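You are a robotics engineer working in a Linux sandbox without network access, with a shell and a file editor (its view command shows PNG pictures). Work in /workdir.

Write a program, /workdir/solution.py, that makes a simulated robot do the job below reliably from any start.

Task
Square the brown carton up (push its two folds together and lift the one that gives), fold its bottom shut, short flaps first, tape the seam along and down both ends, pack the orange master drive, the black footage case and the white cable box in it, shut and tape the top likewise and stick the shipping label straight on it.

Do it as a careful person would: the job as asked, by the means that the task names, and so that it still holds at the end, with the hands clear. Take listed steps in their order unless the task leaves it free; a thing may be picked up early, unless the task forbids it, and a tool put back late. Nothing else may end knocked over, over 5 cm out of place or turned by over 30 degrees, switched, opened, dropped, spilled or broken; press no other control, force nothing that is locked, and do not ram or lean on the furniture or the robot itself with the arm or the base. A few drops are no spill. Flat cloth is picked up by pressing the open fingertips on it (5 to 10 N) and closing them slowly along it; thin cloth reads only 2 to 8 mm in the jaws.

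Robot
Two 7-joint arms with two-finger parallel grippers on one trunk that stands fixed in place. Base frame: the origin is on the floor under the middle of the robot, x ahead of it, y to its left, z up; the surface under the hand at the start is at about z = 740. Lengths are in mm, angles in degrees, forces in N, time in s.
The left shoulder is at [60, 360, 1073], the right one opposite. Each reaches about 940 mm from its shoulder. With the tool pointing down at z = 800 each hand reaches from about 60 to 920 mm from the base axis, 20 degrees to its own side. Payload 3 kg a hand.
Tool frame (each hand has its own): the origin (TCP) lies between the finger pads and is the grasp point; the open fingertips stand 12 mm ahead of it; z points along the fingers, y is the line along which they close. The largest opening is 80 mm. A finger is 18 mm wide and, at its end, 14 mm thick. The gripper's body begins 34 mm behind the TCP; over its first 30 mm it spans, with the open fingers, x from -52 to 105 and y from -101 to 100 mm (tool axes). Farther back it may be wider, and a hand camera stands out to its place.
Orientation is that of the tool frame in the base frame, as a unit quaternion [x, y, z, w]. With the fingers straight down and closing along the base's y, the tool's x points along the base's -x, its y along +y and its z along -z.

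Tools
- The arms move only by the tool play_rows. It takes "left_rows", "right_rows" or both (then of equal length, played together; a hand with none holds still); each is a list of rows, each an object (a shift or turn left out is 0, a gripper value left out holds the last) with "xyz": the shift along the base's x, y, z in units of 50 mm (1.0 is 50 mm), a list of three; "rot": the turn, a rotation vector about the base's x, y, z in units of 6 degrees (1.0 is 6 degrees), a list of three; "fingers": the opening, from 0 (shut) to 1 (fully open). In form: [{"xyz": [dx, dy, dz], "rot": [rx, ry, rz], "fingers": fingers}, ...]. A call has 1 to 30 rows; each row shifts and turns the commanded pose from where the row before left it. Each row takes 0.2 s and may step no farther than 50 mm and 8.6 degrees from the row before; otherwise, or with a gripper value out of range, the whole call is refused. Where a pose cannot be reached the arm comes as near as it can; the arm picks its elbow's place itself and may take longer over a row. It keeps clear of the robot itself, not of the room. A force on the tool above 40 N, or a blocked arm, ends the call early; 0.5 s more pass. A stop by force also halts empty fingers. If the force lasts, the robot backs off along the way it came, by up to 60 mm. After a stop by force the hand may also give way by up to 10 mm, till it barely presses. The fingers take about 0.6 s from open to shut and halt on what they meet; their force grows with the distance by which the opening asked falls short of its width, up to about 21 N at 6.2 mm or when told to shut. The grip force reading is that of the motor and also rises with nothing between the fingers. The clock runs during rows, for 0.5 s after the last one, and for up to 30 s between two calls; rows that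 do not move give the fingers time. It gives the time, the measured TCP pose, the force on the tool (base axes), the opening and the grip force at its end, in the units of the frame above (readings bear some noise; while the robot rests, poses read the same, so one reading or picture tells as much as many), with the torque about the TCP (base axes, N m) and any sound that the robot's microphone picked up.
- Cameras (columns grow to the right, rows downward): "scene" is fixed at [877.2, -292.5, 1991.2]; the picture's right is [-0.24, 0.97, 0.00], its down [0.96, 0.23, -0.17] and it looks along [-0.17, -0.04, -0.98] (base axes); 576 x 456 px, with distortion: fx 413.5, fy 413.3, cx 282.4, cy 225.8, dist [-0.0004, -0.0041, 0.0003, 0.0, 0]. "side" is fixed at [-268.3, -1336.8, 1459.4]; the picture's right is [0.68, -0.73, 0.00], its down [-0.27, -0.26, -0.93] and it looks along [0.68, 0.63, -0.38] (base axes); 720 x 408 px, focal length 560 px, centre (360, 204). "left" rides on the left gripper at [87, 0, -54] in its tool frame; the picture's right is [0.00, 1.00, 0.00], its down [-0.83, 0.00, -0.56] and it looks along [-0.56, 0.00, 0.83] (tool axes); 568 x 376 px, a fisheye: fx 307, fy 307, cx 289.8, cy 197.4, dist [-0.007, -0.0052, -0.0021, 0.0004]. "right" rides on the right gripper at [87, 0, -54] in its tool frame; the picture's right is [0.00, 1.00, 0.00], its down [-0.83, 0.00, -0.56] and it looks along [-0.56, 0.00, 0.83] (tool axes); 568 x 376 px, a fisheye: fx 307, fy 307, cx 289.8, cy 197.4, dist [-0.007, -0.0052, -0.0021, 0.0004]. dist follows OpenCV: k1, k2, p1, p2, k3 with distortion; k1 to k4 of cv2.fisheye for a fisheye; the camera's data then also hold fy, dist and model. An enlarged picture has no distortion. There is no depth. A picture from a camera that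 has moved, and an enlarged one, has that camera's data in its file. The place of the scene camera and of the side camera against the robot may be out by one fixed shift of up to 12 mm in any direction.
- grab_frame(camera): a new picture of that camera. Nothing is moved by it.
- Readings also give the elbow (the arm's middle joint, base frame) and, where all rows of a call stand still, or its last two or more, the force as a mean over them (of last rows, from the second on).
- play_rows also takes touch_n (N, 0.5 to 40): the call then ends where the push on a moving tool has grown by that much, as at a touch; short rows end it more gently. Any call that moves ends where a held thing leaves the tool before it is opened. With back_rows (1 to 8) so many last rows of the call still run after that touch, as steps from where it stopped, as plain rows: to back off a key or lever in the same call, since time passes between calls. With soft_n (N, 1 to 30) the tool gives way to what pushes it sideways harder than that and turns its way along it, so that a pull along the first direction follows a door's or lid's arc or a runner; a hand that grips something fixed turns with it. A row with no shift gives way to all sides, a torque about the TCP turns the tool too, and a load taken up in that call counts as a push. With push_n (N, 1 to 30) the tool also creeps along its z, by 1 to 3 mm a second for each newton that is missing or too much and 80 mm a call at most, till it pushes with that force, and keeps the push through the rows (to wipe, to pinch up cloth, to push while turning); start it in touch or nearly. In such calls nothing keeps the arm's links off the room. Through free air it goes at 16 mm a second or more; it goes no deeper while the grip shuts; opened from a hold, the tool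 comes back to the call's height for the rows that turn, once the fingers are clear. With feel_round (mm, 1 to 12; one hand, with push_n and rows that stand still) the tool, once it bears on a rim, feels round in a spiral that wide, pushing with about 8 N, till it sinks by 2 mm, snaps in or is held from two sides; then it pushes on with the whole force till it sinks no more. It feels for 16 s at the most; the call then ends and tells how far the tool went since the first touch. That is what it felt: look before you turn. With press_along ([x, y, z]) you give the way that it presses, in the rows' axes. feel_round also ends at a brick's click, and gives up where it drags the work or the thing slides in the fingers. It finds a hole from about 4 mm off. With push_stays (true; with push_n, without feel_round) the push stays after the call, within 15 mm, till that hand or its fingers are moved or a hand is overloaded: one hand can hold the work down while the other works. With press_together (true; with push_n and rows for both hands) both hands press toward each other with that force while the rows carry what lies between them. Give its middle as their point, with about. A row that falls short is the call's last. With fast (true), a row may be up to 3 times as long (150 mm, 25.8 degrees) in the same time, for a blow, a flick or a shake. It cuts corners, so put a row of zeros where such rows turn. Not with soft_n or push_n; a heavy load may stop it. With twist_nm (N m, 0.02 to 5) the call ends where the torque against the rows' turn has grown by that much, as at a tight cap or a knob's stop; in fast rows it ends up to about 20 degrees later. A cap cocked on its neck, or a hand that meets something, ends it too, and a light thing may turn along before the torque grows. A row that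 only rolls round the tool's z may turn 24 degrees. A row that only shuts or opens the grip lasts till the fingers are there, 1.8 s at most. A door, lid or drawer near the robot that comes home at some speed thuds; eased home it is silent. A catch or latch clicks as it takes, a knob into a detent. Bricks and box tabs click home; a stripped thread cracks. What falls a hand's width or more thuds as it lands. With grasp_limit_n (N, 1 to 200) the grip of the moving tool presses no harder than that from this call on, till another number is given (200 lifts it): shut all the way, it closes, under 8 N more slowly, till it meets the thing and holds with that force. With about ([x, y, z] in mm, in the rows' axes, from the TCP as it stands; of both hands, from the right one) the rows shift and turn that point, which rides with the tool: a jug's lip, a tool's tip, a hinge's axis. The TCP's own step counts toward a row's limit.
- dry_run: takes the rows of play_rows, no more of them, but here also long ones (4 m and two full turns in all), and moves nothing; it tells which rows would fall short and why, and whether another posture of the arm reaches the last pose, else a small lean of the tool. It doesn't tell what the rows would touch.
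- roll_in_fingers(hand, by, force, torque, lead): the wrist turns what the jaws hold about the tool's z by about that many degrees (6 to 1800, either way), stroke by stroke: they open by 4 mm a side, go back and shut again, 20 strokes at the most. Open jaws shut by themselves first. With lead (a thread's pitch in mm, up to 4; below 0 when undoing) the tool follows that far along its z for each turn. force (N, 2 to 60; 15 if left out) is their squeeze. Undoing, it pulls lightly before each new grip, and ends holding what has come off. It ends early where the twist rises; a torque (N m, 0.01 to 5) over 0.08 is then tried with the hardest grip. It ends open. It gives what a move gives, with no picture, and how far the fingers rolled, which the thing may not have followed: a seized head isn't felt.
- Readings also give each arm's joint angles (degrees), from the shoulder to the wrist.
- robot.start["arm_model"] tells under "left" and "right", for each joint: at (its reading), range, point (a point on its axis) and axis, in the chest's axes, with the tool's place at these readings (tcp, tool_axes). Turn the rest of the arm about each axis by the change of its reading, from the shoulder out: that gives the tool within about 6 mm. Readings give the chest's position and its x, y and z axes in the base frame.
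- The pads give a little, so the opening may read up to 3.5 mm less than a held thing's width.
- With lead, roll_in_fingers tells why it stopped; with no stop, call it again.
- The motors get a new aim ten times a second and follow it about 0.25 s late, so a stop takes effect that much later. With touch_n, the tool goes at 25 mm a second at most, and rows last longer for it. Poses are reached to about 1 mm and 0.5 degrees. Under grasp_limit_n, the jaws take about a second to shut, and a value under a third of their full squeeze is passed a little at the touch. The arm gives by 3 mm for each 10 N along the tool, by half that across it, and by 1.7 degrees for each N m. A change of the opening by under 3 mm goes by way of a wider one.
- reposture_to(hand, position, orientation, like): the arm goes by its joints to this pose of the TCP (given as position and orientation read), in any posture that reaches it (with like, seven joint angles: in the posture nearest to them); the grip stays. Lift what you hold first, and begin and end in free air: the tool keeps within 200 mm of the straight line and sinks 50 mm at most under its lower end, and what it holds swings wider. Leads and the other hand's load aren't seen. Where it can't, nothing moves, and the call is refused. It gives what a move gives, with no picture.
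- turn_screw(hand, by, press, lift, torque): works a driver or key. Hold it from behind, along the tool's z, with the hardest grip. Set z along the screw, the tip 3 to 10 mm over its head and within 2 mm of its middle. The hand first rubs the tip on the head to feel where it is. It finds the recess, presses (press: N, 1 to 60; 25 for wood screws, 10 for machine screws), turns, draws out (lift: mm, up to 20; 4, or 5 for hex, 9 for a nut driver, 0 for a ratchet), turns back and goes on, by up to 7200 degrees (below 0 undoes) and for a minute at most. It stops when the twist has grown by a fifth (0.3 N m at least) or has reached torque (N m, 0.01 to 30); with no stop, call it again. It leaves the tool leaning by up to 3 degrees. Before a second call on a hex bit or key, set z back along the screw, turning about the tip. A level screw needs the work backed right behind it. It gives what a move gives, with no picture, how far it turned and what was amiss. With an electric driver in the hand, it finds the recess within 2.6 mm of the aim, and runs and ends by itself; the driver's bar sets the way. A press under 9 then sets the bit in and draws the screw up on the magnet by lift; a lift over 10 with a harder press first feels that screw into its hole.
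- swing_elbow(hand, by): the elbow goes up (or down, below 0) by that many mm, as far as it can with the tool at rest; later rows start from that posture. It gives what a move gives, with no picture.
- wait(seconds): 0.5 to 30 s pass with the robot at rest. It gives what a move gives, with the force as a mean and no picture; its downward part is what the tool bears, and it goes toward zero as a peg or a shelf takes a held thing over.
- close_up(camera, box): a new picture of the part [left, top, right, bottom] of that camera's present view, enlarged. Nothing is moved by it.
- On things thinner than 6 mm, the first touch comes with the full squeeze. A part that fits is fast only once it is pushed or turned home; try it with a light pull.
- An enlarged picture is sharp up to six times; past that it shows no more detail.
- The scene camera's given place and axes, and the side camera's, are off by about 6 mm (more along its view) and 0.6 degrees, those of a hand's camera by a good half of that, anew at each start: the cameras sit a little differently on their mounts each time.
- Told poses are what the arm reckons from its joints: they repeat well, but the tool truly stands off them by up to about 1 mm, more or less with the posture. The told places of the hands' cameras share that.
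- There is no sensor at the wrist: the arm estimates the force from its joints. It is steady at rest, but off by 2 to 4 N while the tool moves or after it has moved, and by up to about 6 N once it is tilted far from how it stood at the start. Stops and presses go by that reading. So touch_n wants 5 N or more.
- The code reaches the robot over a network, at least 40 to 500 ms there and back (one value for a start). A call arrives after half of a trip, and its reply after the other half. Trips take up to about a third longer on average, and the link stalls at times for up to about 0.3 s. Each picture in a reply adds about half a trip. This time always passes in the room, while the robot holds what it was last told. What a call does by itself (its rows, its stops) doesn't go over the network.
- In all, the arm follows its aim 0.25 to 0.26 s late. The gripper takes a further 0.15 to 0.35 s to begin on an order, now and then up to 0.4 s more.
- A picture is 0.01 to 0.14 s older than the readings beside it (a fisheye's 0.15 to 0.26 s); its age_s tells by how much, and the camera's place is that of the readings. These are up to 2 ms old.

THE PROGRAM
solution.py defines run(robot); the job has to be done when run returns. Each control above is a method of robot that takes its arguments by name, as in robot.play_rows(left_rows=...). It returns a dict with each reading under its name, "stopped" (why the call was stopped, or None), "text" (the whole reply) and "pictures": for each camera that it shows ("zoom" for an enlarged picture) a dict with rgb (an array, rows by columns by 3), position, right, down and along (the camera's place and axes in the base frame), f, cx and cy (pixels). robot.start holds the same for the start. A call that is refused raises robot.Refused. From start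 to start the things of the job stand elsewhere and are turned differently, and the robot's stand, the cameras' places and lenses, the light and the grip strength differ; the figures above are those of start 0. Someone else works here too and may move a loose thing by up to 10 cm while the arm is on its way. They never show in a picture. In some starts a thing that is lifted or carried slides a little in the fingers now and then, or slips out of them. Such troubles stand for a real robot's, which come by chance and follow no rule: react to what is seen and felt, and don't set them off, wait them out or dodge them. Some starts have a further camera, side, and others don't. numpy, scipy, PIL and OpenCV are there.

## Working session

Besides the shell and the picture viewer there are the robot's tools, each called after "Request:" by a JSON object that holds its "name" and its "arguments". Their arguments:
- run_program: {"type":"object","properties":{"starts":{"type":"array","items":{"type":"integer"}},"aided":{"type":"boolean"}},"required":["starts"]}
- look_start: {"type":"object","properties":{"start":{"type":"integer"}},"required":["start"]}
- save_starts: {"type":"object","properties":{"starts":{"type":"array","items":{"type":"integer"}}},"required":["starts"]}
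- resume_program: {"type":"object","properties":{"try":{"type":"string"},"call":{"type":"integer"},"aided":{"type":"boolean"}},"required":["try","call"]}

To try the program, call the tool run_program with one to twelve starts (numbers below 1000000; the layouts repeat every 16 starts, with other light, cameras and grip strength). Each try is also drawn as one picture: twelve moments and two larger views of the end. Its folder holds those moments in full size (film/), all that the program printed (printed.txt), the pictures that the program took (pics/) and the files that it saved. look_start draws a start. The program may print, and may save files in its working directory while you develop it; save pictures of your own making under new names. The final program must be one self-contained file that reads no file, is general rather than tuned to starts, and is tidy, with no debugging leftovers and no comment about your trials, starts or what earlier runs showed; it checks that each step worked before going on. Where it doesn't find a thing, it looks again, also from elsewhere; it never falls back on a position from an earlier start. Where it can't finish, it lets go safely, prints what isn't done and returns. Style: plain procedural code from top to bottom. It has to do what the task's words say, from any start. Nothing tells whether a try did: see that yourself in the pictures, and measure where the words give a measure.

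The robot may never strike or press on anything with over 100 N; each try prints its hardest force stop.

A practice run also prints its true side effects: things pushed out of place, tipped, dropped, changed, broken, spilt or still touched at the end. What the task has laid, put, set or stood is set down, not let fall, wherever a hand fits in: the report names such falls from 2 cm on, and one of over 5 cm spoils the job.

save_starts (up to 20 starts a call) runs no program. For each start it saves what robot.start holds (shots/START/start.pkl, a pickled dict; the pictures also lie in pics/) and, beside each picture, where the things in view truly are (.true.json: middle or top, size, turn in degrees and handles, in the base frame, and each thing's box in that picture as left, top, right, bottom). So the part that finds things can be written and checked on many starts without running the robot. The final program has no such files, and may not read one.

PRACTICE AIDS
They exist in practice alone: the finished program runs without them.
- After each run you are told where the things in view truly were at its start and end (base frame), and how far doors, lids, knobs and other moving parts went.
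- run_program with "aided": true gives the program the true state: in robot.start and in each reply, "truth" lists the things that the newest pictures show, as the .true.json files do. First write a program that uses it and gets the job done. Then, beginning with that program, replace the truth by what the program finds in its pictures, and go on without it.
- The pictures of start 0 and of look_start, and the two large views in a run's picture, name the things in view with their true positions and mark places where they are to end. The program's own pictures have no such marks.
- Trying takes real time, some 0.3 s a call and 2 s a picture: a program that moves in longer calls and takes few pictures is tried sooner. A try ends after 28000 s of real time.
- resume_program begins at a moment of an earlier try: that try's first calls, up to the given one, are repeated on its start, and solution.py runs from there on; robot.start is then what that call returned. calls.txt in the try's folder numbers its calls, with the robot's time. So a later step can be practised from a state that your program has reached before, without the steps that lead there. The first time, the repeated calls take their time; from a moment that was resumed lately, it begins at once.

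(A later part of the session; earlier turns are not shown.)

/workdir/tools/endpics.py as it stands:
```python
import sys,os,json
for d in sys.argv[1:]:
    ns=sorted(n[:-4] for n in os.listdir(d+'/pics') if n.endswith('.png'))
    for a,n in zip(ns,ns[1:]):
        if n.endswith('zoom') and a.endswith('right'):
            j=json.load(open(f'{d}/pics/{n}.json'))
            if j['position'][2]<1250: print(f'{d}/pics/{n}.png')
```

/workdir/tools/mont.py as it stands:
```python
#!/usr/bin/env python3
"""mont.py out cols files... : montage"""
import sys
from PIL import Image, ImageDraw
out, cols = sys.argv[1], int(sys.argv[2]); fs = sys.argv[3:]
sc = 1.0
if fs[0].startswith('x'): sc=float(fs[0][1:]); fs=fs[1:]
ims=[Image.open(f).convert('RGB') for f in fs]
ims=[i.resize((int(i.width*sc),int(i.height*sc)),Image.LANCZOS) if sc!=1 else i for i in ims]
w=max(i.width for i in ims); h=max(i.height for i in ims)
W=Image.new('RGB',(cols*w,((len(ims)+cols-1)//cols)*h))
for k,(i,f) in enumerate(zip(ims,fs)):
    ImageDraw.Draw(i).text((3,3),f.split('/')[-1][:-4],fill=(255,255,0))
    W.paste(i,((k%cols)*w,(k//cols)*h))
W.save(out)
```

Request:
{"name": "run_program", "arguments": {"starts": [243,246,247,248,249,251,252,253,256,257,258,259]}}

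```text
start 243: the program ran to its end; ended at 1209 s after 538 calls; force stops 0; side effects: none; picture: runs/095_start243/film.png
truly, at the start (base frame, mm): brown carton middle [492.0, -159.0, 746.0], turned -11.0 degrees; orange master drive middle [450.0, 100.0, 755.0], turned -88.0 degrees; brown carton inside top [484.0, -203.0, 832.0], turned -11.0 degrees; black footage case middle [576.0, 404.0, 752.0], turned 28.0 degrees; white cable box middle [407.0, 177.0, 760.0], turned -81.0 degrees; shipping label middle [635.0, 140.0, 819.0], turned -90.0 degrees; brown carton front bottom flap middle [475.0, -251.0, 746.0], turned to 0.0 degrees (shut 90.0, open 0.0); brown carton left bottom flap middle [441.0, -241.0, 753.0], turned to 0.0 degrees (shut 90.0, open 0.0); green packing mat middle [545.0, -170.0, 742.0], turned -90.0 degrees; brown carton left wall middle [458.0, -152.0, 753.0], turned to 2.0 degrees (shut 90.0, open 0.0); brown carton back bottom flap middle [642.0, -283.0, 756.0], turned to 0.0 degrees (shut 90.0, open 0.0); label feeder middle [661.0, 140.0, 781.0], turned -90.0 degrees; brown carton back wall middle [659.0, -190.0, 756.0], turned to 178.0 degrees (shut 90.0, open 0.0); brown carton left top flap middle [474.0, -64.0, 753.0], turned to 0.0 degrees (shut 90.0, open 0.0); brown carton front top flap middle [510.0, -67.0, 746.0], turned to 0.0 degrees (shut 90.0, open 0.0); brown carton right bottom flap middle [677.0, -285.0, 749.0], turned to -0.0 degrees (shut 90.0, open 0.0)
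truly, at the end (base frame, mm): brown carton middle [594.0, -366.0, 796.0], turned 180.0 degrees; orange master drive middle [594.0, -292.0, 758.0], turned 179.0 degrees; brown carton inside top [595.0, -279.0, 752.0], turned 180.0 degrees; black footage case middle [594.0, -296.0, 781.0], turned -1.0 degrees; white cable box middle [594.0, -290.0, 809.0], turned 180.0 degrees; shipping label middle [593.0, -239.0, 849.0], turned -90.0 degrees
truly, parts that move: brown carton front bottom flap turns from 90 (shut) to 0 (open) degrees: 0 at the start, -0.3 to 90.3 on the way, 90 at the end; brown carton left bottom flap turns from 90 (shut) to 0 (open) degrees: 0 at the start, 0 to 163.2 on the way, 89.7 at the end; brown carton left wall turns from 90 (shut) to 0 (open) degrees: 2 at the start, 2 to 133.8 on the way, 87.8 at the end; brown carton back bottom flap turns from 90 (shut) to 0 (open) degrees: 0 at the start, 0 to 90.3 on the way, 90 at the end; brown carton back wall turns from 90 (shut) to 0 (open) degrees: 178 at the start, 46.2 to 178 on the way, 92.2 at the end; brown carton left top flap turns from 90 (shut) to 0 (open) degrees: 0 at the start, 0 to 162 on the way, 90.4 at the end; brown carton front top flap turns from 90 (shut) to 0 (open) degrees: 0 at the start, -0.2 to 90.3 on the way, 90.1 at the end; brown carton right bottom flap turns from 90 (shut) to 0 (open) degrees: -0 at the start, -0.1 to 162.8 on the way, 89.7 at the end
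Done: the carton is packed, taped and labelled.

start 246: the program ran to its end; ended at 1186 s after 530 calls; force stops 0; side effects: none; picture: runs/095_start246/film.png
truly, at the start (base frame, mm): brown carton middle [622.0, -134.0, 746.0], turned -91.0 degrees; orange master drive middle [555.0, 32.0, 755.0], turned 92.0 degrees; brown carton inside top [577.0, -134.0, 832.0], turned -91.0 degrees; black footage case middle [680.0, 229.0, 756.0], turned 10.0 degrees; white cable box middle [571.0, 170.0, 760.0], turned 35.0 degrees; shipping label middle [730.0, 89.0, 819.0], turned -91.0 degrees; brown carton back wall middle [620.0, -304.0, 756.0], turned to 178.0 degrees (shut 90.0, open 0.0); label feeder middle [756.0, 89.0, 781.0], turned -91.0 degrees; brown carton right wall middle [619.0, -339.0, 749.0], turned to 2.0 degrees (shut 90.0, open 0.0); brown carton back top flap middle [714.0, -305.0, 756.0], turned to 0.0 degrees (shut 90.0, open 0.0); brown carton back bottom flap middle [526.0, -303.0, 756.0], turned to 0.0 degrees (shut 90.0, open 0.0); brown carton right top flap middle [709.0, -340.0, 749.0], turned to -0.0 degrees (shut 90.0, open 0.0); brown carton right bottom flap middle [529.0, -338.0, 749.0], turned to -0.0 degrees (shut 90.0, open 0.0); green packing mat middle [636.0, -219.0, 742.0], turned -91.0 degrees; brown carton front top flap middle [716.0, -135.0, 746.0], turned to 0.0 degrees (shut 90.0, open 0.0); brown carton left wall middle [622.0, -99.0, 753.0], turned to 2.0 degrees (shut 90.0, open 0.0)
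truly, at the end (base frame, mm): brown carton middle [613.0, -352.0, 796.0], turned -166.0 degrees; orange master drive middle [592.0, -281.0, 758.0], turned 14.0 degrees; brown carton inside top [592.0, -268.0, 752.0], turned -166.0 degrees; black footage case middle [590.0, -281.0, 781.0], turned 15.0 degrees; white cable box middle [591.0, -281.0, 809.0], turned 15.0 degrees; shipping label middle [580.0, -230.0, 849.0], turned -76.0 degrees
truly, parts that move: brown carton back wall turns from 90 (shut) to 0 (open) degrees: 178 at the start, 46.3 to 178 on the way, 92.2 at the end; brown carton right wall turns from 90 (shut) to 0 (open) degrees: 2 at the start, 2 to 133.7 on the way, 87.8 at the end; brown carton back top flap turns from 90 (shut) to 0 (open) degrees: 0 at the start, 0 to 90.3 on the way, 90.1 at the end; brown carton back bottom flap turns from 90 (shut) to 0 (open) degrees: 0 at the start, 0 to 90.3 on the way, 90 at the end; brown carton right top flap turns from 90 (shut) to 0 (open) degrees: -0 at the start, -0 to 161.1 on the way, 92.7 at the end; brown carton right bottom flap turns from 90 (shut) to 0 (open) degrees: -0 at the start, -0 to 163.4 on the way, 89.7 at the end; brown carton front top flap turns from 90 (shut) to 0 (open) degrees: 0 at the start, -0.4 to 90.4 on the way, 90.2 at the end; brown carton left wall turns from 90 (shut) to 0 (open) degrees: 2 at the start, 2 to 133.7 on the way, 87.8 at the end
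An attempt to tape the top failed: stopped in row 1 (right hand): the held thing left the tool; the commanded pose is now the measured one
Done: the carton is packed, taped and labelled.

start 247: the program ran to its end; ended at 1058 s after 506 calls; force stops 0; side effects: none; picture: runs/095_start247/film.png
truly, at the start (base frame, mm): brown carton middle [530.0, -235.0, 746.0], turned -90.0 degrees; orange master drive middle [450.0, -50.0, 755.0], turned -88.0 degrees; brown carton inside top [485.0, -235.0, 832.0], turned -90.0 degrees; black footage case middle [477.0, 217.0, 752.0], turned -116.0 degrees; white cable box middle [441.0, 42.0, 760.0], turned -112.0 degrees; shipping label middle [635.0, -10.0, 819.0], turned -90.0 degrees; label feeder middle [661.0, -10.0, 781.0], turned -90.0 degrees; brown carton back wall middle [530.0, -405.0, 756.0], turned to 178.0 degrees (shut 90.0, open 0.0); green packing mat middle [545.0, -320.0, 742.0], turned -90.0 degrees; brown carton back top flap middle [624.0, -405.0, 756.0], turned to 0.0 degrees (shut 90.0, open 0.0); brown carton left wall middle [530.0, -200.0, 753.0], turned to 2.0 degrees (shut 90.0, open 0.0); brown carton front top flap middle [624.0, -235.0, 746.0], turned to 0.0 degrees (shut 90.0, open 0.0); brown carton right wall middle [530.0, -440.0, 749.0], turned to 2.0 degrees (shut 90.0, open 0.0); brown carton back bottom flap middle [436.0, -405.0, 756.0], turned to 0.0 degrees (shut 90.0, open 0.0); brown carton left top flap middle [620.0, -200.0, 753.0], turned to 0.0 degrees (shut 90.0, open 0.0); brown carton right top flap middle [620.0, -440.0, 749.0], turned to -0.0 degrees (shut 90.0, open 0.0)
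truly, at the end (base frame, mm): brown carton middle [591.0, -381.0, 796.0], turned 180.0 degrees; orange master drive middle [588.0, -304.0, 758.0], turned -180.0 degrees; brown carton inside top [591.0, -294.0, 752.0], turned 180.0 degrees; black footage case middle [588.0, -306.0, 781.0], turned -179.0 degrees; white cable box middle [588.0, -306.0, 809.0], turned -179.0 degrees; shipping label middle [590.0, -250.0, 849.0], turned -90.0 degrees
truly, parts that move: brown carton back wall turns from 90 (shut) to 0 (open) degrees: 178 at the start, 47.3 to 178 on the way, 92.2 at the end; brown carton back top flap turns from 90 (shut) to 0 (open) degrees: 0 at the start, 0 to 90.3 on the way, 90.2 at the end; brown carton left wall turns from 90 (shut) to 0 (open) degrees: 2 at the start, 2 to 132.7 on the way, 87.8 at the end; brown carton front top flap turns from 90 (shut) to 0 (open) degrees: 0 at the start, -0.7 to 90.4 on the way, 90.2 at the end; brown carton right wall turns from 90 (shut) to 0 (open) degrees: 2 at the start, 2 to 132.7 on the way, 87.8 at the end; brown carton back bottom flap turns from 90 (shut) to 0 (open) degrees: 0 at the start, -0.1 to 90.3 on the way, 90 at the end; brown carton left top flap turns from 90 (shut) to 0 (open) degrees: 0 at the start, 0 to 163.5 on the way, 92.6 at the end; brown carton right top flap turns from 90 (shut) to 0 (open) degrees: -0 at the start, -0 to 162.1 on the way, 92.9 at the end
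Done: the carton is packed, taped and labelled.

start 248: the program ran to its end; ended at 997 s after 469 calls; force stops 0; side effects: none; picture: runs/095_start248/film.png
truly, at the start (base frame, mm): brown carton middle [580.0, -85.0, 746.0], turned -90.0 degrees; orange master drive middle [551.0, 86.0, 755.0], turned -73.0 degrees; brown carton inside top [535.0, -85.0, 832.0], turned -90.0 degrees; black footage case middle [429.0, 150.0, 756.0], turned 177.0 degrees; white cable box middle [518.0, 364.0, 758.0], turned -146.0 degrees; shipping label middle [685.0, 140.0, 819.0], turned -90.0 degrees; brown carton back top flap middle [674.0, -255.0, 756.0], turned to 0.0 degrees (shut 90.0, open 0.0); brown carton back wall middle [580.0, -255.0, 756.0], turned to 178.0 degrees (shut 90.0, open 0.0); brown carton right top flap middle [670.0, -290.0, 749.0], turned to -0.0 degrees (shut 90.0, open 0.0); brown carton right wall middle [580.0, -290.0, 749.0], turned to 2.0 degrees (shut 90.0, open 0.0); green packing mat middle [595.0, -170.0, 742.0], turned -90.0 degrees; brown carton back bottom flap middle [486.0, -255.0, 756.0], turned to 0.0 degrees (shut 90.0, open 0.0); brown carton right bottom flap middle [490.0, -290.0, 749.0], turned to -0.0 degrees (shut 90.0, open 0.0); label feeder middle [711.0, 140.0, 781.0], turned -90.0 degrees; brown carton front top flap middle [674.0, -85.0, 746.0], turned to 0.0 degrees (shut 90.0, open 0.0); brown carton left top flap middle [670.0, -50.0, 753.0], turned to 0.0 degrees (shut 90.0, open 0.0)
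truly, at the end (base frame, mm): brown carton middle [595.0, -365.0, 796.0], turned -158.0 degrees; orange master drive middle [564.0, -299.0, 758.0], turned -158.0 degrees; brown carton inside top [562.0, -285.0, 752.0], turned -158.0 degrees; black footage case middle [565.0, -297.0, 781.0], turned -158.0 degrees; white cable box middle [565.0, -297.0, 809.0], turned -158.0 degrees; shipping label middle [544.0, -248.0, 849.0], turned -68.0 degrees
truly, parts that move: brown carton back top flap turns from 90 (shut) to 0 (open) degrees: 0 at the start, -0.1 to 90.3 on the way, 90.2 at the end; brown carton back wall turns from 90 (shut) to 0 (open) degrees: 178 at the start, 47.8 to 178 on the way, 92.2 at the end; brown carton right top flap turns from 90 (shut) to 0 (open) degrees: -0 at the start, -0 to 161.3 on the way, 90.3 at the end; brown carton right wall turns from 90 (shut) to 0 (open) degrees: 2 at the start, 2 to 132.2 on the way, 87.8 at the end; brown carton back bottom flap turns from 90 (shut) to 0 (open) degrees: 0 at the start, 0 to 90.4 on the way, 90 at the end; brown carton right bottom flap turns from 90 (shut) to 0 (open) degrees: -0 at the start, -0 to 164.6 on the way, 89.9 at the end; brown carton front top flap turns from 90 (shut) to 0 (open) degrees: 0 at the start, -0.4 to 90.3 on the way, 90.1 at the end; brown carton left top flap turns from 90 (shut) to 0 (open) degrees: 0 at the start, 0 to 163.1 on the way, 89.9 at the end
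Done: the carton is packed, taped and labelled.

start 249: the program ran to its end; ended at 1202 s after 569 calls; force stops 0; side effects: none; picture: runs/095_start249/film.png
truly, at the start (base frame, mm): brown carton middle [610.0, -265.0, 746.0], turned -51.0 degrees; orange master drive middle [420.0, -108.0, 755.0], turned 125.0 degrees; brown carton inside top [575.0, -293.0, 832.0], turned -51.0 degrees; black footage case middle [624.0, 120.0, 756.0], turned 117.0 degrees; white cable box middle [403.0, 155.0, 760.0], turned -160.0 degrees; shipping label middle [635.0, -10.0, 819.0], turned -90.0 degrees; label feeder middle [661.0, -10.0, 781.0], turned -90.0 degrees; brown carton left bottom flap middle [518.0, -295.0, 753.0], turned to 0.0 degrees (shut 90.0, open 0.0); brown carton front bottom flap middle [537.0, -325.0, 746.0], turned to 0.0 degrees (shut 90.0, open 0.0); green packing mat middle [545.0, -320.0, 742.0], turned -90.0 degrees; brown carton left wall middle [588.0, -238.0, 753.0], turned to 2.0 degrees (shut 90.0, open 0.0); brown carton back bottom flap middle [645.0, -456.0, 756.0], turned to 0.0 degrees (shut 90.0, open 0.0); brown carton left top flap middle [657.0, -181.0, 753.0], turned to 0.0 degrees (shut 90.0, open 0.0); brown carton front top flap middle [683.0, -206.0, 746.0], turned to 0.0 degrees (shut 90.0, open 0.0); brown carton right bottom flap middle [670.0, -481.0, 749.0], turned to -0.0 degrees (shut 90.0, open 0.0); brown carton back wall middle [718.0, -397.0, 756.0], turned to 178.0 degrees (shut 90.0, open 0.0)
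truly, at the end (base frame, mm): brown carton middle [592.0, -382.0, 796.0], turned 180.0 degrees; orange master drive middle [589.0, -308.0, 758.0], turned 179.0 degrees; brown carton inside top [592.0, -295.0, 752.0], turned 180.0 degrees; black footage case middle [588.0, -308.0, 781.0], turned -1.0 degrees; white cable box middle [588.0, -306.0, 809.0], turned 179.0 degrees; shipping label middle [592.0, -252.0, 849.0], turned -90.0 degrees
truly, parts that move: brown carton left bottom flap turns from 90 (shut) to 0 (open) degrees: 0 at the start, 0 to 162.8 on the way, 89.7 at the end; brown carton front bottom flap turns from 90 (shut) to 0 (open) degrees: 0 at the start, -0.4 to 90.4 on the way, 90 at the end; brown carton left wall turns from 90 (shut) to 0 (open) degrees: 2 at the start, 2 to 132.9 on the way, 87.8 at the end; brown carton back bottom flap turns from 90 (shut) to 0 (open) degrees: 0 at the start, 0 to 90.4 on the way, 90 at the end; brown carton left top flap turns from 90 (shut) to 0 (open) degrees: 0 at the start, 0 to 163.4 on the way, 92.3 at the end; brown carton front top flap turns from 90 (shut) to 0 (open) degrees: 0 at the start, -0.7 to 90.4 on the way, 90.2 at the end; brown carton right bottom flap turns from 90 (shut) to 0 (open) degrees: -0 at the start, -0 to 163 on the way, 89.7 at the end; brown carton back wall turns from 90 (shut) to 0 (open) degrees: 178 at the start, 47.1 to 178 on the way, 92.2 at the end
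Done: the carton is packed, taped and labelled.

start 251: the program ran to its end; ended at 1098 s after 508 calls; force stops 0; side effects: none; picture: runs/095_start251/film.png
truly, at the start (base frame, mm): brown carton middle [530.0, -219.0, 746.0], turned -90.0 degrees; orange master drive middle [420.0, 216.0, 751.0], turned -93.0 degrees; brown carton inside top [486.0, -219.0, 832.0], turned -90.0 degrees; black footage case middle [410.0, 25.0, 756.0], turned 140.0 degrees; white cable box middle [531.0, 87.0, 760.0], turned 120.0 degrees; shipping label middle [636.0, 5.0, 819.0], turned -90.0 degrees; label feeder middle [662.0, 5.0, 781.0], turned -90.0 degrees; brown carton left wall middle [530.0, -184.0, 753.0], turned to 2.0 degrees (shut 90.0, open 0.0); green packing mat middle [545.0, -305.0, 742.0], turned -90.0 degrees; brown carton back wall middle [530.0, -389.0, 756.0], turned to 178.0 degrees (shut 90.0, open 0.0); brown carton left top flap middle [620.0, -185.0, 753.0], turned to 0.0 degrees (shut 90.0, open 0.0); brown carton front top flap middle [624.0, -220.0, 746.0], turned to 0.0 degrees (shut 90.0, open 0.0); brown carton left bottom flap middle [441.0, -184.0, 753.0], turned to 0.0 degrees (shut 90.0, open 0.0); brown carton front bottom flap middle [436.0, -219.0, 746.0], turned to 0.0 degrees (shut 90.0, open 0.0); brown carton back top flap middle [623.0, -390.0, 756.0], turned to 0.0 degrees (shut 90.0, open 0.0); brown carton back bottom flap middle [436.0, -389.0, 756.0], turned to 0.0 degrees (shut 90.0, open 0.0)
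truly, at the end (base frame, mm): brown carton middle [593.0, -367.0, 796.0], turned -180.0 degrees; orange master drive middle [592.0, -293.0, 758.0], turned -179.0 degrees; brown carton inside top [593.0, -280.0, 752.0], turned -180.0 degrees; black footage case middle [591.0, -293.0, 781.0], turned -180.0 degrees; white cable box middle [591.0, -293.0, 809.0], turned -180.0 degrees; shipping label middle [592.0, -236.0, 849.0], turned -90.0 degrees
truly, parts that move: brown carton left wall turns from 90 (shut) to 0 (open) degrees: 2 at the start, 2 to 132.4 on the way, 87.8 at the end; brown carton back wall turns from 90 (shut) to 0 (open) degrees: 178 at the start, 47.6 to 178 on the way, 92.2 at the end; brown carton left top flap turns from 90 (shut) to 0 (open) degrees: 0 at the start, 0 to 162.8 on the way, 91.9 at the end; brown carton front top flap turns from 90 (shut) to 0 (open) degrees: 0 at the start, -0.5 to 90.4 on the way, 90.1 at the end; brown carton left bottom flap turns from 90 (shut) to 0 (open) degrees: 0 at the start, 0 to 162.9 on the way, 89.7 at the end; brown carton front bottom flap turns from 90 (shut) to 0 (open) degrees: 0 at the start, -0.3 to 90.3 on the way, 90 at the end; brown carton back top flap turns from 90 (shut) to 0 (open) degrees: 0 at the start, 0 to 90.3 on the way, 90.1 at the end; brown carton back bottom flap turns from 90 (shut) to 0 (open) degrees: 0 at the start, 0 to 90.3 on the way, 90 at the end
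An attempt to pack the orange master drive failed: the orange master drive is not where it was found
Done: the carton is packed, taped and labelled.

start 252: the program ran to its end; ended at 1283 s after 556 calls; force stops 0; side effects: none; picture: runs/095_start252/film.png
truly, at the start (base frame, mm): brown carton middle [524.0, -184.0, 746.0], turned -89.0 degrees; orange master drive middle [402.0, 207.0, 755.0], turned 103.0 degrees; brown carton inside top [479.0, -184.0, 832.0], turned -89.0 degrees; black footage case middle [546.0, 73.0, 756.0], turned -176.0 degrees; white cable box middle [525.0, 248.0, 758.0], turned -147.0 degrees; shipping label middle [627.0, 42.0, 819.0], turned -89.0 degrees; brown carton back top flap middle [620.0, -353.0, 756.0], turned to 0.0 degrees (shut 90.0, open 0.0); brown carton back wall middle [526.0, -354.0, 756.0], turned to 178.0 degrees (shut 90.0, open 0.0); brown carton right wall middle [526.0, -389.0, 749.0], turned to 2.0 degrees (shut 90.0, open 0.0); green packing mat middle [540.0, -269.0, 742.0], turned -89.0 degrees; brown carton front top flap middle [618.0, -183.0, 746.0], turned to 0.0 degrees (shut 90.0, open 0.0); brown carton back bottom flap middle [432.0, -355.0, 756.0], turned to 0.0 degrees (shut 90.0, open 0.0); brown carton right bottom flap middle [436.0, -390.0, 749.0], turned to -0.0 degrees (shut 90.0, open 0.0); label feeder middle [653.0, 43.0, 781.0], turned -89.0 degrees; brown carton left top flap middle [614.0, -148.0, 753.0], turned to 0.0 degrees (shut 90.0, open 0.0); brown carton left wall middle [524.0, -149.0, 753.0], turned to 2.0 degrees (shut 90.0, open 0.0)
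truly, at the end (base frame, mm): brown carton middle [593.0, -367.0, 796.0], turned 180.0 degrees; orange master drive middle [589.0, -293.0, 758.0], turned 0.0 degrees; brown carton inside top [593.0, -280.0, 752.0], turned 180.0 degrees; black footage case middle [590.0, -292.0, 781.0], turned 180.0 degrees; white cable box middle [590.0, -293.0, 809.0], turned 180.0 degrees; shipping label middle [593.0, -238.0, 849.0], turned -90.0 degrees
truly, parts that move: brown carton back top flap turns from 90 (shut) to 0 (open) degrees: 0 at the start, 0 to 90.4 on the way, 90.2 at the end; brown carton back wall turns from 90 (shut) to 0 (open) degrees: 178 at the start, 47.1 to 178 on the way, 92.2 at the end; brown carton right wall turns from 90 (shut) to 0 (open) degrees: 2 at the start, 2 to 132.9 on the way, 87.8 at the end; brown carton front top flap turns from 90 (shut) to 0 (open) degrees: 0 at the start, -0.9 to 90.4 on the way, 90.2 at the end; brown carton back bottom flap turns from 90 (shut) to 0 (open) degrees: 0 at the start, 0 to 90.3 on the way, 90 at the end; brown carton right bottom flap turns from 90 (shut) to 0 (open) degrees: -0 at the start, -0 to 162.6 on the way, 89.7 at the end; brown carton left top flap turns from 90 (shut) to 0 (open) degrees: 0 at the start, 0 to 164.7 on the way, 93.5 at the end; brown carton left wall turns from 90 (shut) to 0 (open) degrees: 2 at the start, 2 to 132.9 on the way, 87.8 at the end
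An attempt to tape the bottom failed: stopped in row 8 (right hand): the held thing left the tool; the commanded pose is now the measured one
An attempt to tape the bottom failed: stopped in row 8 (right hand): the held thing left the tool; the commanded pose is now the measured one
Done: the carton is packed, taped and labelled.

start 253: the program ran to its end; ended at 1089 s after 511 calls; force stops 0; side effects: none; picture: runs/095_start253/film.png
truly, at the start (base frame, mm): brown carton middle [507.0, -236.0, 746.0], turned -9.0 degrees; orange master drive middle [400.0, 0.0, 755.0], turned -88.0 degrees; brown carton inside top [500.0, -280.0, 832.0], turned -9.0 degrees; black footage case middle [496.0, 297.0, 752.0], turned -4.0 degrees; white cable box middle [540.0, 184.0, 760.0], turned -118.0 degrees; shipping label middle [585.0, 40.0, 819.0], turned -90.0 degrees; brown carton left bottom flap middle [458.0, -319.0, 753.0], turned to 0.0 degrees (shut 90.0, open 0.0); brown carton front bottom flap middle [492.0, -329.0, 746.0], turned to 0.0 degrees (shut 90.0, open 0.0); green packing mat middle [495.0, -270.0, 742.0], turned -90.0 degrees; brown carton left wall middle [472.0, -230.0, 753.0], turned to 2.0 degrees (shut 90.0, open 0.0); brown carton left top flap middle [486.0, -142.0, 753.0], turned to 0.0 degrees (shut 90.0, open 0.0); brown carton back bottom flap middle [660.0, -355.0, 756.0], turned to 0.0 degrees (shut 90.0, open 0.0); brown carton front top flap middle [521.0, -143.0, 746.0], turned to 0.0 degrees (shut 90.0, open 0.0); label feeder middle [611.0, 40.0, 781.0], turned -90.0 degrees; brown carton back wall middle [674.0, -262.0, 756.0], turned to 178.0 degrees (shut 90.0, open 0.0); brown carton right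 bottom flap middle [695.0, -356.0, 749.0], turned to -0.0 degrees (shut 90.0, open 0.0)
truly, at the end (base frame, mm): brown carton middle [554.0, -367.0, 796.0], turned 180.0 degrees; orange master drive middle [553.0, -294.0, 758.0], turned -180.0 degrees; brown carton inside top [555.0, -280.0, 752.0], turned 180.0 degrees; black footage case middle [553.0, -293.0, 781.0], turned -1.0 degrees; white cable box middle [552.0, -294.0, 809.0], turned 179.0 degrees; shipping label middle [553.0, -236.0, 849.0], turned -90.0 degrees
truly, parts that move: brown carton left bottom flap turns from 90 (shut) to 0 (open) degrees: 0 at the start, 0 to 164.7 on the way, 89.7 at the end; brown carton front bottom flap turns from 90 (shut) to 0 (open) degrees: 0 at the start, -0.1 to 90.3 on the way, 90 at the end; brown carton left wall turns from 90 (shut) to 0 (open) degrees: 2 at the start, 2 to 134.1 on the way, 87.8 at the end; brown carton left top flap turns from 90 (shut) to 0 (open) degrees: 0 at the start, 0 to 164.8 on the way, 91.4 at the end; brown carton back bottom flap turns from 90 (shut) to 0 (open) degrees: 0 at the start, 0 to 90.3 on the way, 90 at the end; brown carton front top flap turns from 90 (shut) to 0 (open) degrees: 0 at the start, -0.8 to 90.4 on the way, 90.1 at the end; brown carton back wall turns from 90 (shut) to 0 (open) degrees: 178 at the start, 45.9 to 178 on the way, 92.2 at the end; brown carton right bottom flap turns from 90 (shut) to 0 (open) degrees: -0 at the start, -0.1 to 163.5 on the way, 89.7 at the end
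Done: the carton is packed, taped and labelled.

start 256: the program ran to its end; ended at 1088 s after 510 calls; force stops 0; side effects: none; picture: runs/095_start256/film.png
truly, at the start (base frame, mm): brown carton middle [622.0, -117.0, 746.0], turned -90.0 degrees; orange master drive middle [541.0, 68.0, 755.0], turned -88.0 degrees; brown carton inside top [577.0, -117.0, 832.0], turned -90.0 degrees; black footage case middle [659.0, 233.0, 756.0], turned -94.0 degrees; white cable box middle [515.0, 262.0, 760.0], turned 152.0 degrees; shipping label middle [726.0, 109.0, 819.0], turned -90.0 degrees; brown carton front bottom flap middle [528.0, -117.0, 746.0], turned to 0.0 degrees (shut 90.0, open 0.0); brown carton left bottom flap middle [532.0, -82.0, 753.0], turned to 0.0 degrees (shut 90.0, open 0.0); brown carton back bottom flap middle [528.0, -287.0, 756.0], turned to 0.0 degrees (shut 90.0, open 0.0); brown carton left wall middle [622.0, -82.0, 753.0], turned to 2.0 degrees (shut 90.0, open 0.0); green packing mat middle [637.0, -202.0, 742.0], turned -90.0 degrees; brown carton right bottom flap middle [532.0, -322.0, 749.0], turned to -0.0 degrees (shut 90.0, open 0.0); brown carton back wall middle [622.0, -287.0, 756.0], turned to 178.0 degrees (shut 90.0, open 0.0); brown carton right wall middle [622.0, -322.0, 749.0], turned to 2.0 degrees (shut 90.0, open 0.0); label feeder middle [752.0, 109.0, 781.0], turned -90.0 degrees; brown carton front top flap middle [715.0, -116.0, 746.0], turned to 0.0 degrees (shut 90.0, open 0.0)
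truly, at the end (base frame, mm): brown carton middle [621.0, -351.0, 796.0], turned -165.0 degrees; orange master drive middle [602.0, -281.0, 758.0], turned -165.0 degrees; brown carton inside top [598.0, -268.0, 752.0], turned -165.0 degrees; black footage case middle [602.0, -280.0, 781.0], turned -166.0 degrees; white cable box middle [601.0, -277.0, 809.0], turned -166.0 degrees; shipping label middle [587.0, -226.0, 849.0], turned -75.0 degrees
truly, parts that move: brown carton front bottom flap turns from 90 (shut) to 0 (open) degrees: 0 at the start, -0.5 to 90.4 on the way, 90 at the end; brown carton left bottom flap turns from 90 (shut) to 0 (open) degrees: 0 at the start, 0 to 161.4 on the way, 89.7 at the end; brown carton back bottom flap turns from 90 (shut) to 0 (open) degrees: 0 at the start, 0 to 90.3 on the way, 90 at the end; brown carton left wall turns from 90 (shut) to 0 (open) degrees: 2 at the start, 2 to 132.8 on the way, 87.8 at the end; brown carton right bottom flap turns from 90 (shut) to 0 (open) degrees: -0 at the start, -0 to 164.5 on the way, 89.7 at the end; brown carton back wall turns from 90 (shut) to 0 (open) degrees: 178 at the start, 47.2 to 178 on the way, 92.2 at the end; brown carton right wall turns from 90 (shut) to 0 (open) degrees: 2 at the start, 2 to 132.8 on the way, 87.8 at the end; brown carton front top flap turns from 90 (shut) to 0 (open) degrees: 0 at the start, -0.4 to 90.3 on the way, 90.1 at the end
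An attempt to tape the top failed: stopped in row 3 (right hand): the held thing left the tool; the commanded pose is now the measured one
Done: the carton is packed, taped and labelled.

start 257: the program ran to its end; ended at 1148 s after 541 calls; force stops 0; side effects: none; picture: runs/095_start257/film.png
truly, at the start (base frame, mm): brown carton middle [495.0, -250.0, 746.0], turned -14.0 degrees; orange master drive middle [476.0, -9.0, 755.0], turned -83.0 degrees; brown carton inside top [485.0, -293.0, 832.0], turned -14.0 degrees; black footage case middle [528.0, 154.0, 756.0], turned -98.0 degrees; white cable box middle [438.0, 287.0, 756.0], turned 83.0 degrees; shipping label middle [585.0, 40.0, 819.0], turned -90.0 degrees; brown carton left wall middle [461.0, -242.0, 753.0], turned to 2.0 degrees (shut 90.0, open 0.0); green packing mat middle [495.0, -270.0, 742.0], turned -90.0 degrees; brown carton left bottom flap middle [440.0, -329.0, 753.0], turned to 0.0 degrees (shut 90.0, open 0.0); brown carton front bottom flap middle [473.0, -341.0, 746.0], turned to 0.0 degrees (shut 90.0, open 0.0); brown carton left top flap middle [483.0, -154.0, 753.0], turned to 0.0 degrees (shut 90.0, open 0.0); brown carton front top flap middle [518.0, -159.0, 746.0], turned to 0.0 degrees (shut 90.0, open 0.0); brown carton back wall middle [660.0, -291.0, 756.0], turned to 178.0 degrees (shut 90.0, open 0.0); brown carton back bottom flap middle [638.0, -382.0, 756.0], turned to 0.0 degrees (shut 90.0, open 0.0); brown carton back top flap middle [683.0, -200.0, 756.0], turned to 0.0 degrees (shut 90.0, open 0.0); brown carton right bottom flap middle [673.0, -386.0, 749.0], turned to -0.0 degrees (shut 90.0, open 0.0)
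truly, at the end (base frame, mm): brown carton middle [555.0, -367.0, 796.0], turned 180.0 degrees; orange master drive middle [550.0, -294.0, 758.0], turned 180.0 degrees; brown carton inside top [555.0, -280.0, 752.0], turned 180.0 degrees; black footage case middle [549.0, -293.0, 781.0], turned -180.0 degrees; white cable box middle [551.0, -295.0, 809.0], turned 0.0 degrees; shipping label middle [552.0, -235.0, 849.0], turned -90.0 degrees
truly, parts that move: brown carton left wall turns from 90 (shut) to 0 (open) degrees: 2 at the start, 2 to 132.9 on the way, 87.8 at the end; brown carton left bottom flap turns from 90 (shut) to 0 (open) degrees: 0 at the start, 0 to 164.1 on the way, 89.7 at the end; brown carton front bottom flap turns from 90 (shut) to 0 (open) degrees: 0 at the start, -0.4 to 90.3 on the way, 90 at the end; brown carton left top flap turns from 90 (shut) to 0 (open) degrees: 0 at the start, 0 to 161.8 on the way, 91.8 at the end; brown carton front top flap turns from 90 (shut) to 0 (open) degrees: 0 at the start, -0.7 to 90.4 on the way, 90.1 at the end; brown carton back wall turns from 90 (shut) to 0 (open) degrees: 178 at the start, 47.1 to 178 on the way, 92.2 at the end; brown carton back bottom flap turns from 90 (shut) to 0 (open) degrees: 0 at the start, 0 to 90.3 on the way, 90 at the end; brown carton back top flap turns from 90 (shut) to 0 (open) degrees: 0 at the start, 0 to 90.3 on the way, 90.2 at the end
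Done: the carton is packed, taped and labelled.

start 258: the program ran to its end; ended at 992 s after 452 calls; force stops 0; side effects: none; picture: runs/095_start258/film.png
truly, at the start (base frame, mm): brown carton middle [580.0, -185.0, 746.0], turned -90.0 degrees; orange master drive middle [479.0, 10.0, 755.0], turned -115.0 degrees; brown carton inside top [535.0, -185.0, 832.0], turned -90.0 degrees; black footage case middle [448.0, 135.0, 756.0], turned 100.0 degrees; white cable box middle [568.0, 217.0, 759.0], turned 79.0 degrees; shipping label middle [685.0, 40.0, 819.0], turned -90.0 degrees; green packing mat middle [595.0, -270.0, 742.0], turned -90.0 degrees; brown carton back wall middle [580.0, -355.0, 756.0], turned to 178.0 degrees (shut 90.0, open 0.0); brown carton left wall middle [580.0, -150.0, 753.0], turned to 2.0 degrees (shut 90.0, open 0.0); brown carton back top flap middle [674.0, -355.0, 756.0], turned to 0.0 degrees (shut 90.0, open 0.0); brown carton back bottom flap middle [486.0, -355.0, 756.0], turned to 0.0 degrees (shut 90.0, open 0.0); brown carton right wall middle [580.0, -390.0, 749.0], turned to 2.0 degrees (shut 90.0, open 0.0); brown carton front top flap middle [674.0, -185.0, 746.0], turned to 0.0 degrees (shut 90.0, open 0.0); brown carton front bottom flap middle [486.0, -185.0, 746.0], turned to 0.0 degrees (shut 90.0, open 0.0); brown carton left top flap middle [670.0, -150.0, 753.0], turned to 0.0 degrees (shut 90.0, open 0.0); brown carton left bottom flap middle [490.0, -150.0, 753.0], turned to 0.0 degrees (shut 90.0, open 0.0)
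truly, at the end (base frame, mm): brown carton middle [595.0, -367.0, 796.0], turned -158.0 degrees; orange master drive middle [563.0, -299.0, 758.0], turned -158.0 degrees; brown carton inside top [562.0, -286.0, 752.0], turned -158.0 degrees; black footage case middle [564.0, -297.0, 781.0], turned 22.0 degrees; white cable box middle [563.0, -299.0, 809.0], turned 21.0 degrees; shipping label middle [546.0, -248.0, 849.0], turned -69.0 degrees
truly, parts that move: brown carton back wall turns from 90 (shut) to 0 (open) degrees: 178 at the start, 47.3 to 178 on the way, 92.2 at the end; brown carton left wall turns from 90 (shut) to 0 (open) degrees: 2 at the start, 2 to 132.7 on the way, 87.8 at the end; brown carton back top flap turns from 90 (shut) to 0 (open) degrees: 0 at the start, 0 to 90.3 on the way, 90.2 at the end; brown carton back bottom flap turns from 90 (shut) to 0 (open) degrees: 0 at the start, 0 to 90.3 on the way, 90 at the end; brown carton right wall turns from 90 (shut) to 0 (open) degrees: 2 at the start, 2 to 132.7 on the way, 87.8 at the end; brown carton front top flap turns from 90 (shut) to 0 (open) degrees: 0 at the start, -0.5 to 90.3 on the way, 90.1 at the end; brown carton front bottom flap turns from 90 (shut) to 0 (open) degrees: 0 at the start, -0.1 to 90.3 on the way, 90 at the end; brown carton left top flap turns from 90 (shut) to 0 (open) degrees: 0 at the start, 0 to 164.3 on the way, 90.7 at the end
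Done: the carton is packed, taped and labelled.

start 259: the program ran to its end; ended at 1321 s after 525 calls; force stops 0; side effects: none; picture: runs/095_start259/film.png
truly, at the start (base frame, mm): brown carton middle [492.0, -159.0, 746.0], turned -11.0 degrees; orange master drive middle [450.0, 100.0, 755.0], turned -88.0 degrees; brown carton inside top [484.0, -203.0, 832.0], turned -11.0 degrees; black footage case middle [576.0, 404.0, 752.0], turned 28.0 degrees; white cable box middle [407.0, 177.0, 760.0], turned -81.0 degrees; shipping label middle [635.0, 140.0, 819.0], turned -90.0 degrees; brown carton left wall middle [458.0, -153.0, 753.0], turned to 2.0 degrees (shut 90.0, open 0.0); brown carton left bottom flap middle [441.0, -241.0, 753.0], turned to 0.0 degrees (shut 90.0, open 0.0); green packing mat middle [545.0, -170.0, 742.0], turned -90.0 degrees; brown carton front bottom flap middle [475.0, -251.0, 746.0], turned to 0.0 degrees (shut 90.0, open 0.0); label feeder middle [661.0, 140.0, 781.0], turned -90.0 degrees; brown carton back wall middle [659.0, -191.0, 756.0], turned to 178.0 degrees (shut 90.0, open 0.0); brown carton left top flap middle [474.0, -64.0, 753.0], turned to 0.0 degrees (shut 90.0, open 0.0); brown carton front top flap middle [510.0, -67.0, 746.0], turned to 0.0 degrees (shut 90.0, open 0.0); brown carton back bottom flap middle [642.0, -283.0, 756.0], turned to 0.0 degrees (shut 90.0, open 0.0); brown carton back top flap middle [677.0, -98.0, 756.0], turned to 0.0 degrees (shut 90.0, open 0.0)
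truly, at the end (base frame, mm): brown carton middle [594.0, -367.0, 796.0], turned 180.0 degrees; orange master drive middle [593.0, -293.0, 758.0], turned 180.0 degrees; brown carton inside top [594.0, -280.0, 752.0], turned 180.0 degrees; black footage case middle [593.0, -292.0, 781.0], turned -1.0 degrees; white cable box middle [593.0, -292.0, 809.0], turned 180.0 degrees; shipping label middle [592.0, -237.0, 849.0], turned -90.0 degrees
truly, parts that move: brown carton left wall turns from 90 (shut) to 0 (open) degrees: 2 at the start, 2 to 133.7 on the way, 87.8 at the end; brown carton left bottom flap turns from 90 (shut) to 0 (open) degrees: 0 at the start, 0 to 162.4 on the way, 89.7 at the end; brown carton front bottom flap turns from 90 (shut) to 0 (open) degrees: 0 at the start, -0.2 to 90.4 on the way, 90 at the end; brown carton back wall turns from 90 (shut) to 0 (open) degrees: 178 at the start, 46.3 to 178 on the way, 92.2 at the end; brown carton left top flap turns from 90 (shut) to 0 (open) degrees: 0 at the start, 0 to 162.7 on the way, 92 at the end; brown carton front top flap turns from 90 (shut) to 0 (open) degrees: 0 at the start, -0.7 to 90.4 on the way, 90.1 at the end; brown carton back bottom flap turns from 90 (shut) to 0 (open) degrees: 0 at the start, 0 to 90.3 on the way, 90 at the end; brown carton back top flap turns from 90 (shut) to 0 (open) degrees: 0 at the start, 0 to 90.3 on the way, 90.1 at the end
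An attempt to tape the bottom failed: stopped in row 7 (right hand): the held thing left the tool; the commanded pose is now the measured one
Done: the carton is packed, taped and labelled.
```

```bash
cd /workdir && cp solution.py dev/final_095.py && cmp solution.py runs/095_start259/solution.py && echo same && python3 tools/mont.py /workdir/pics/m095.png 8 x0.4 $(python3 tools/endpics.py runs/095_start2*) && python3 tools/mont.py /workdir/pics/m095b.png 4 x0.75 $(for d in runs/095_start2*; do ls $d/pics/*zoom.png | tail -2 | head -1; done); grep -n "truth\|dbg\|open(\|pickle\|imwrite\|#D" solution.py; grep -n "print(" solution.py; head -16 solution.py; wc -l solution.py; for d in runs/095_start2*; do echo $d $(wc -l < $d/printed.txt); done; ls -d runs/*_start22[3-9] runs/*_start23[0-4]
```

```text
same
1690:        print(f'An attempt to {name} failed: {trouble}')
1705:                print('Not done: ' + '; '.join(name for name, *_ in STEPS[number:]))
1707:    print('Done: the carton is packed, taped and labelled.')
"""Squares up a flat carton, shuts and tapes its bottom, packs it, shuts and tapes its top and labels it.

Lengths are in mm, angles in degrees. A pose is (position, rotation matrix); a spot is (x, y, yaw) on the table.
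"""
import re
from functools import partial
from itertools import product

import cv2
import numpy as np
from scipy.ndimage import map_coordinates
from scipy.optimize import least_squares, minimize
from scipy.spatial.transform import Rotation

X, Y, Z = np.eye(3)
DOWN = np.diag([-1.0, 1.0, -1.0])
1707 solution.py
runs/095_start243 1
runs/095_start246 2
runs/095_start247 1
runs/095_start248 1
runs/095_start249 1
runs/095_start251 2
runs/095_start252 3
runs/095_start253 1
runs/095_start256 2
runs/095_start257 1
runs/095_start258 1
runs/095_start259 2
runs/089_start223
runs/089_start224
runs/089_start225
runs/089_start226
runs/089_start227
runs/089_start228
runs/089_start229
runs/089_start230
runs/089_start231
runs/089_start232
runs/089_start233
runs/089_start234
runs/090_start234
runs/091_start234
runs/092_start234
```

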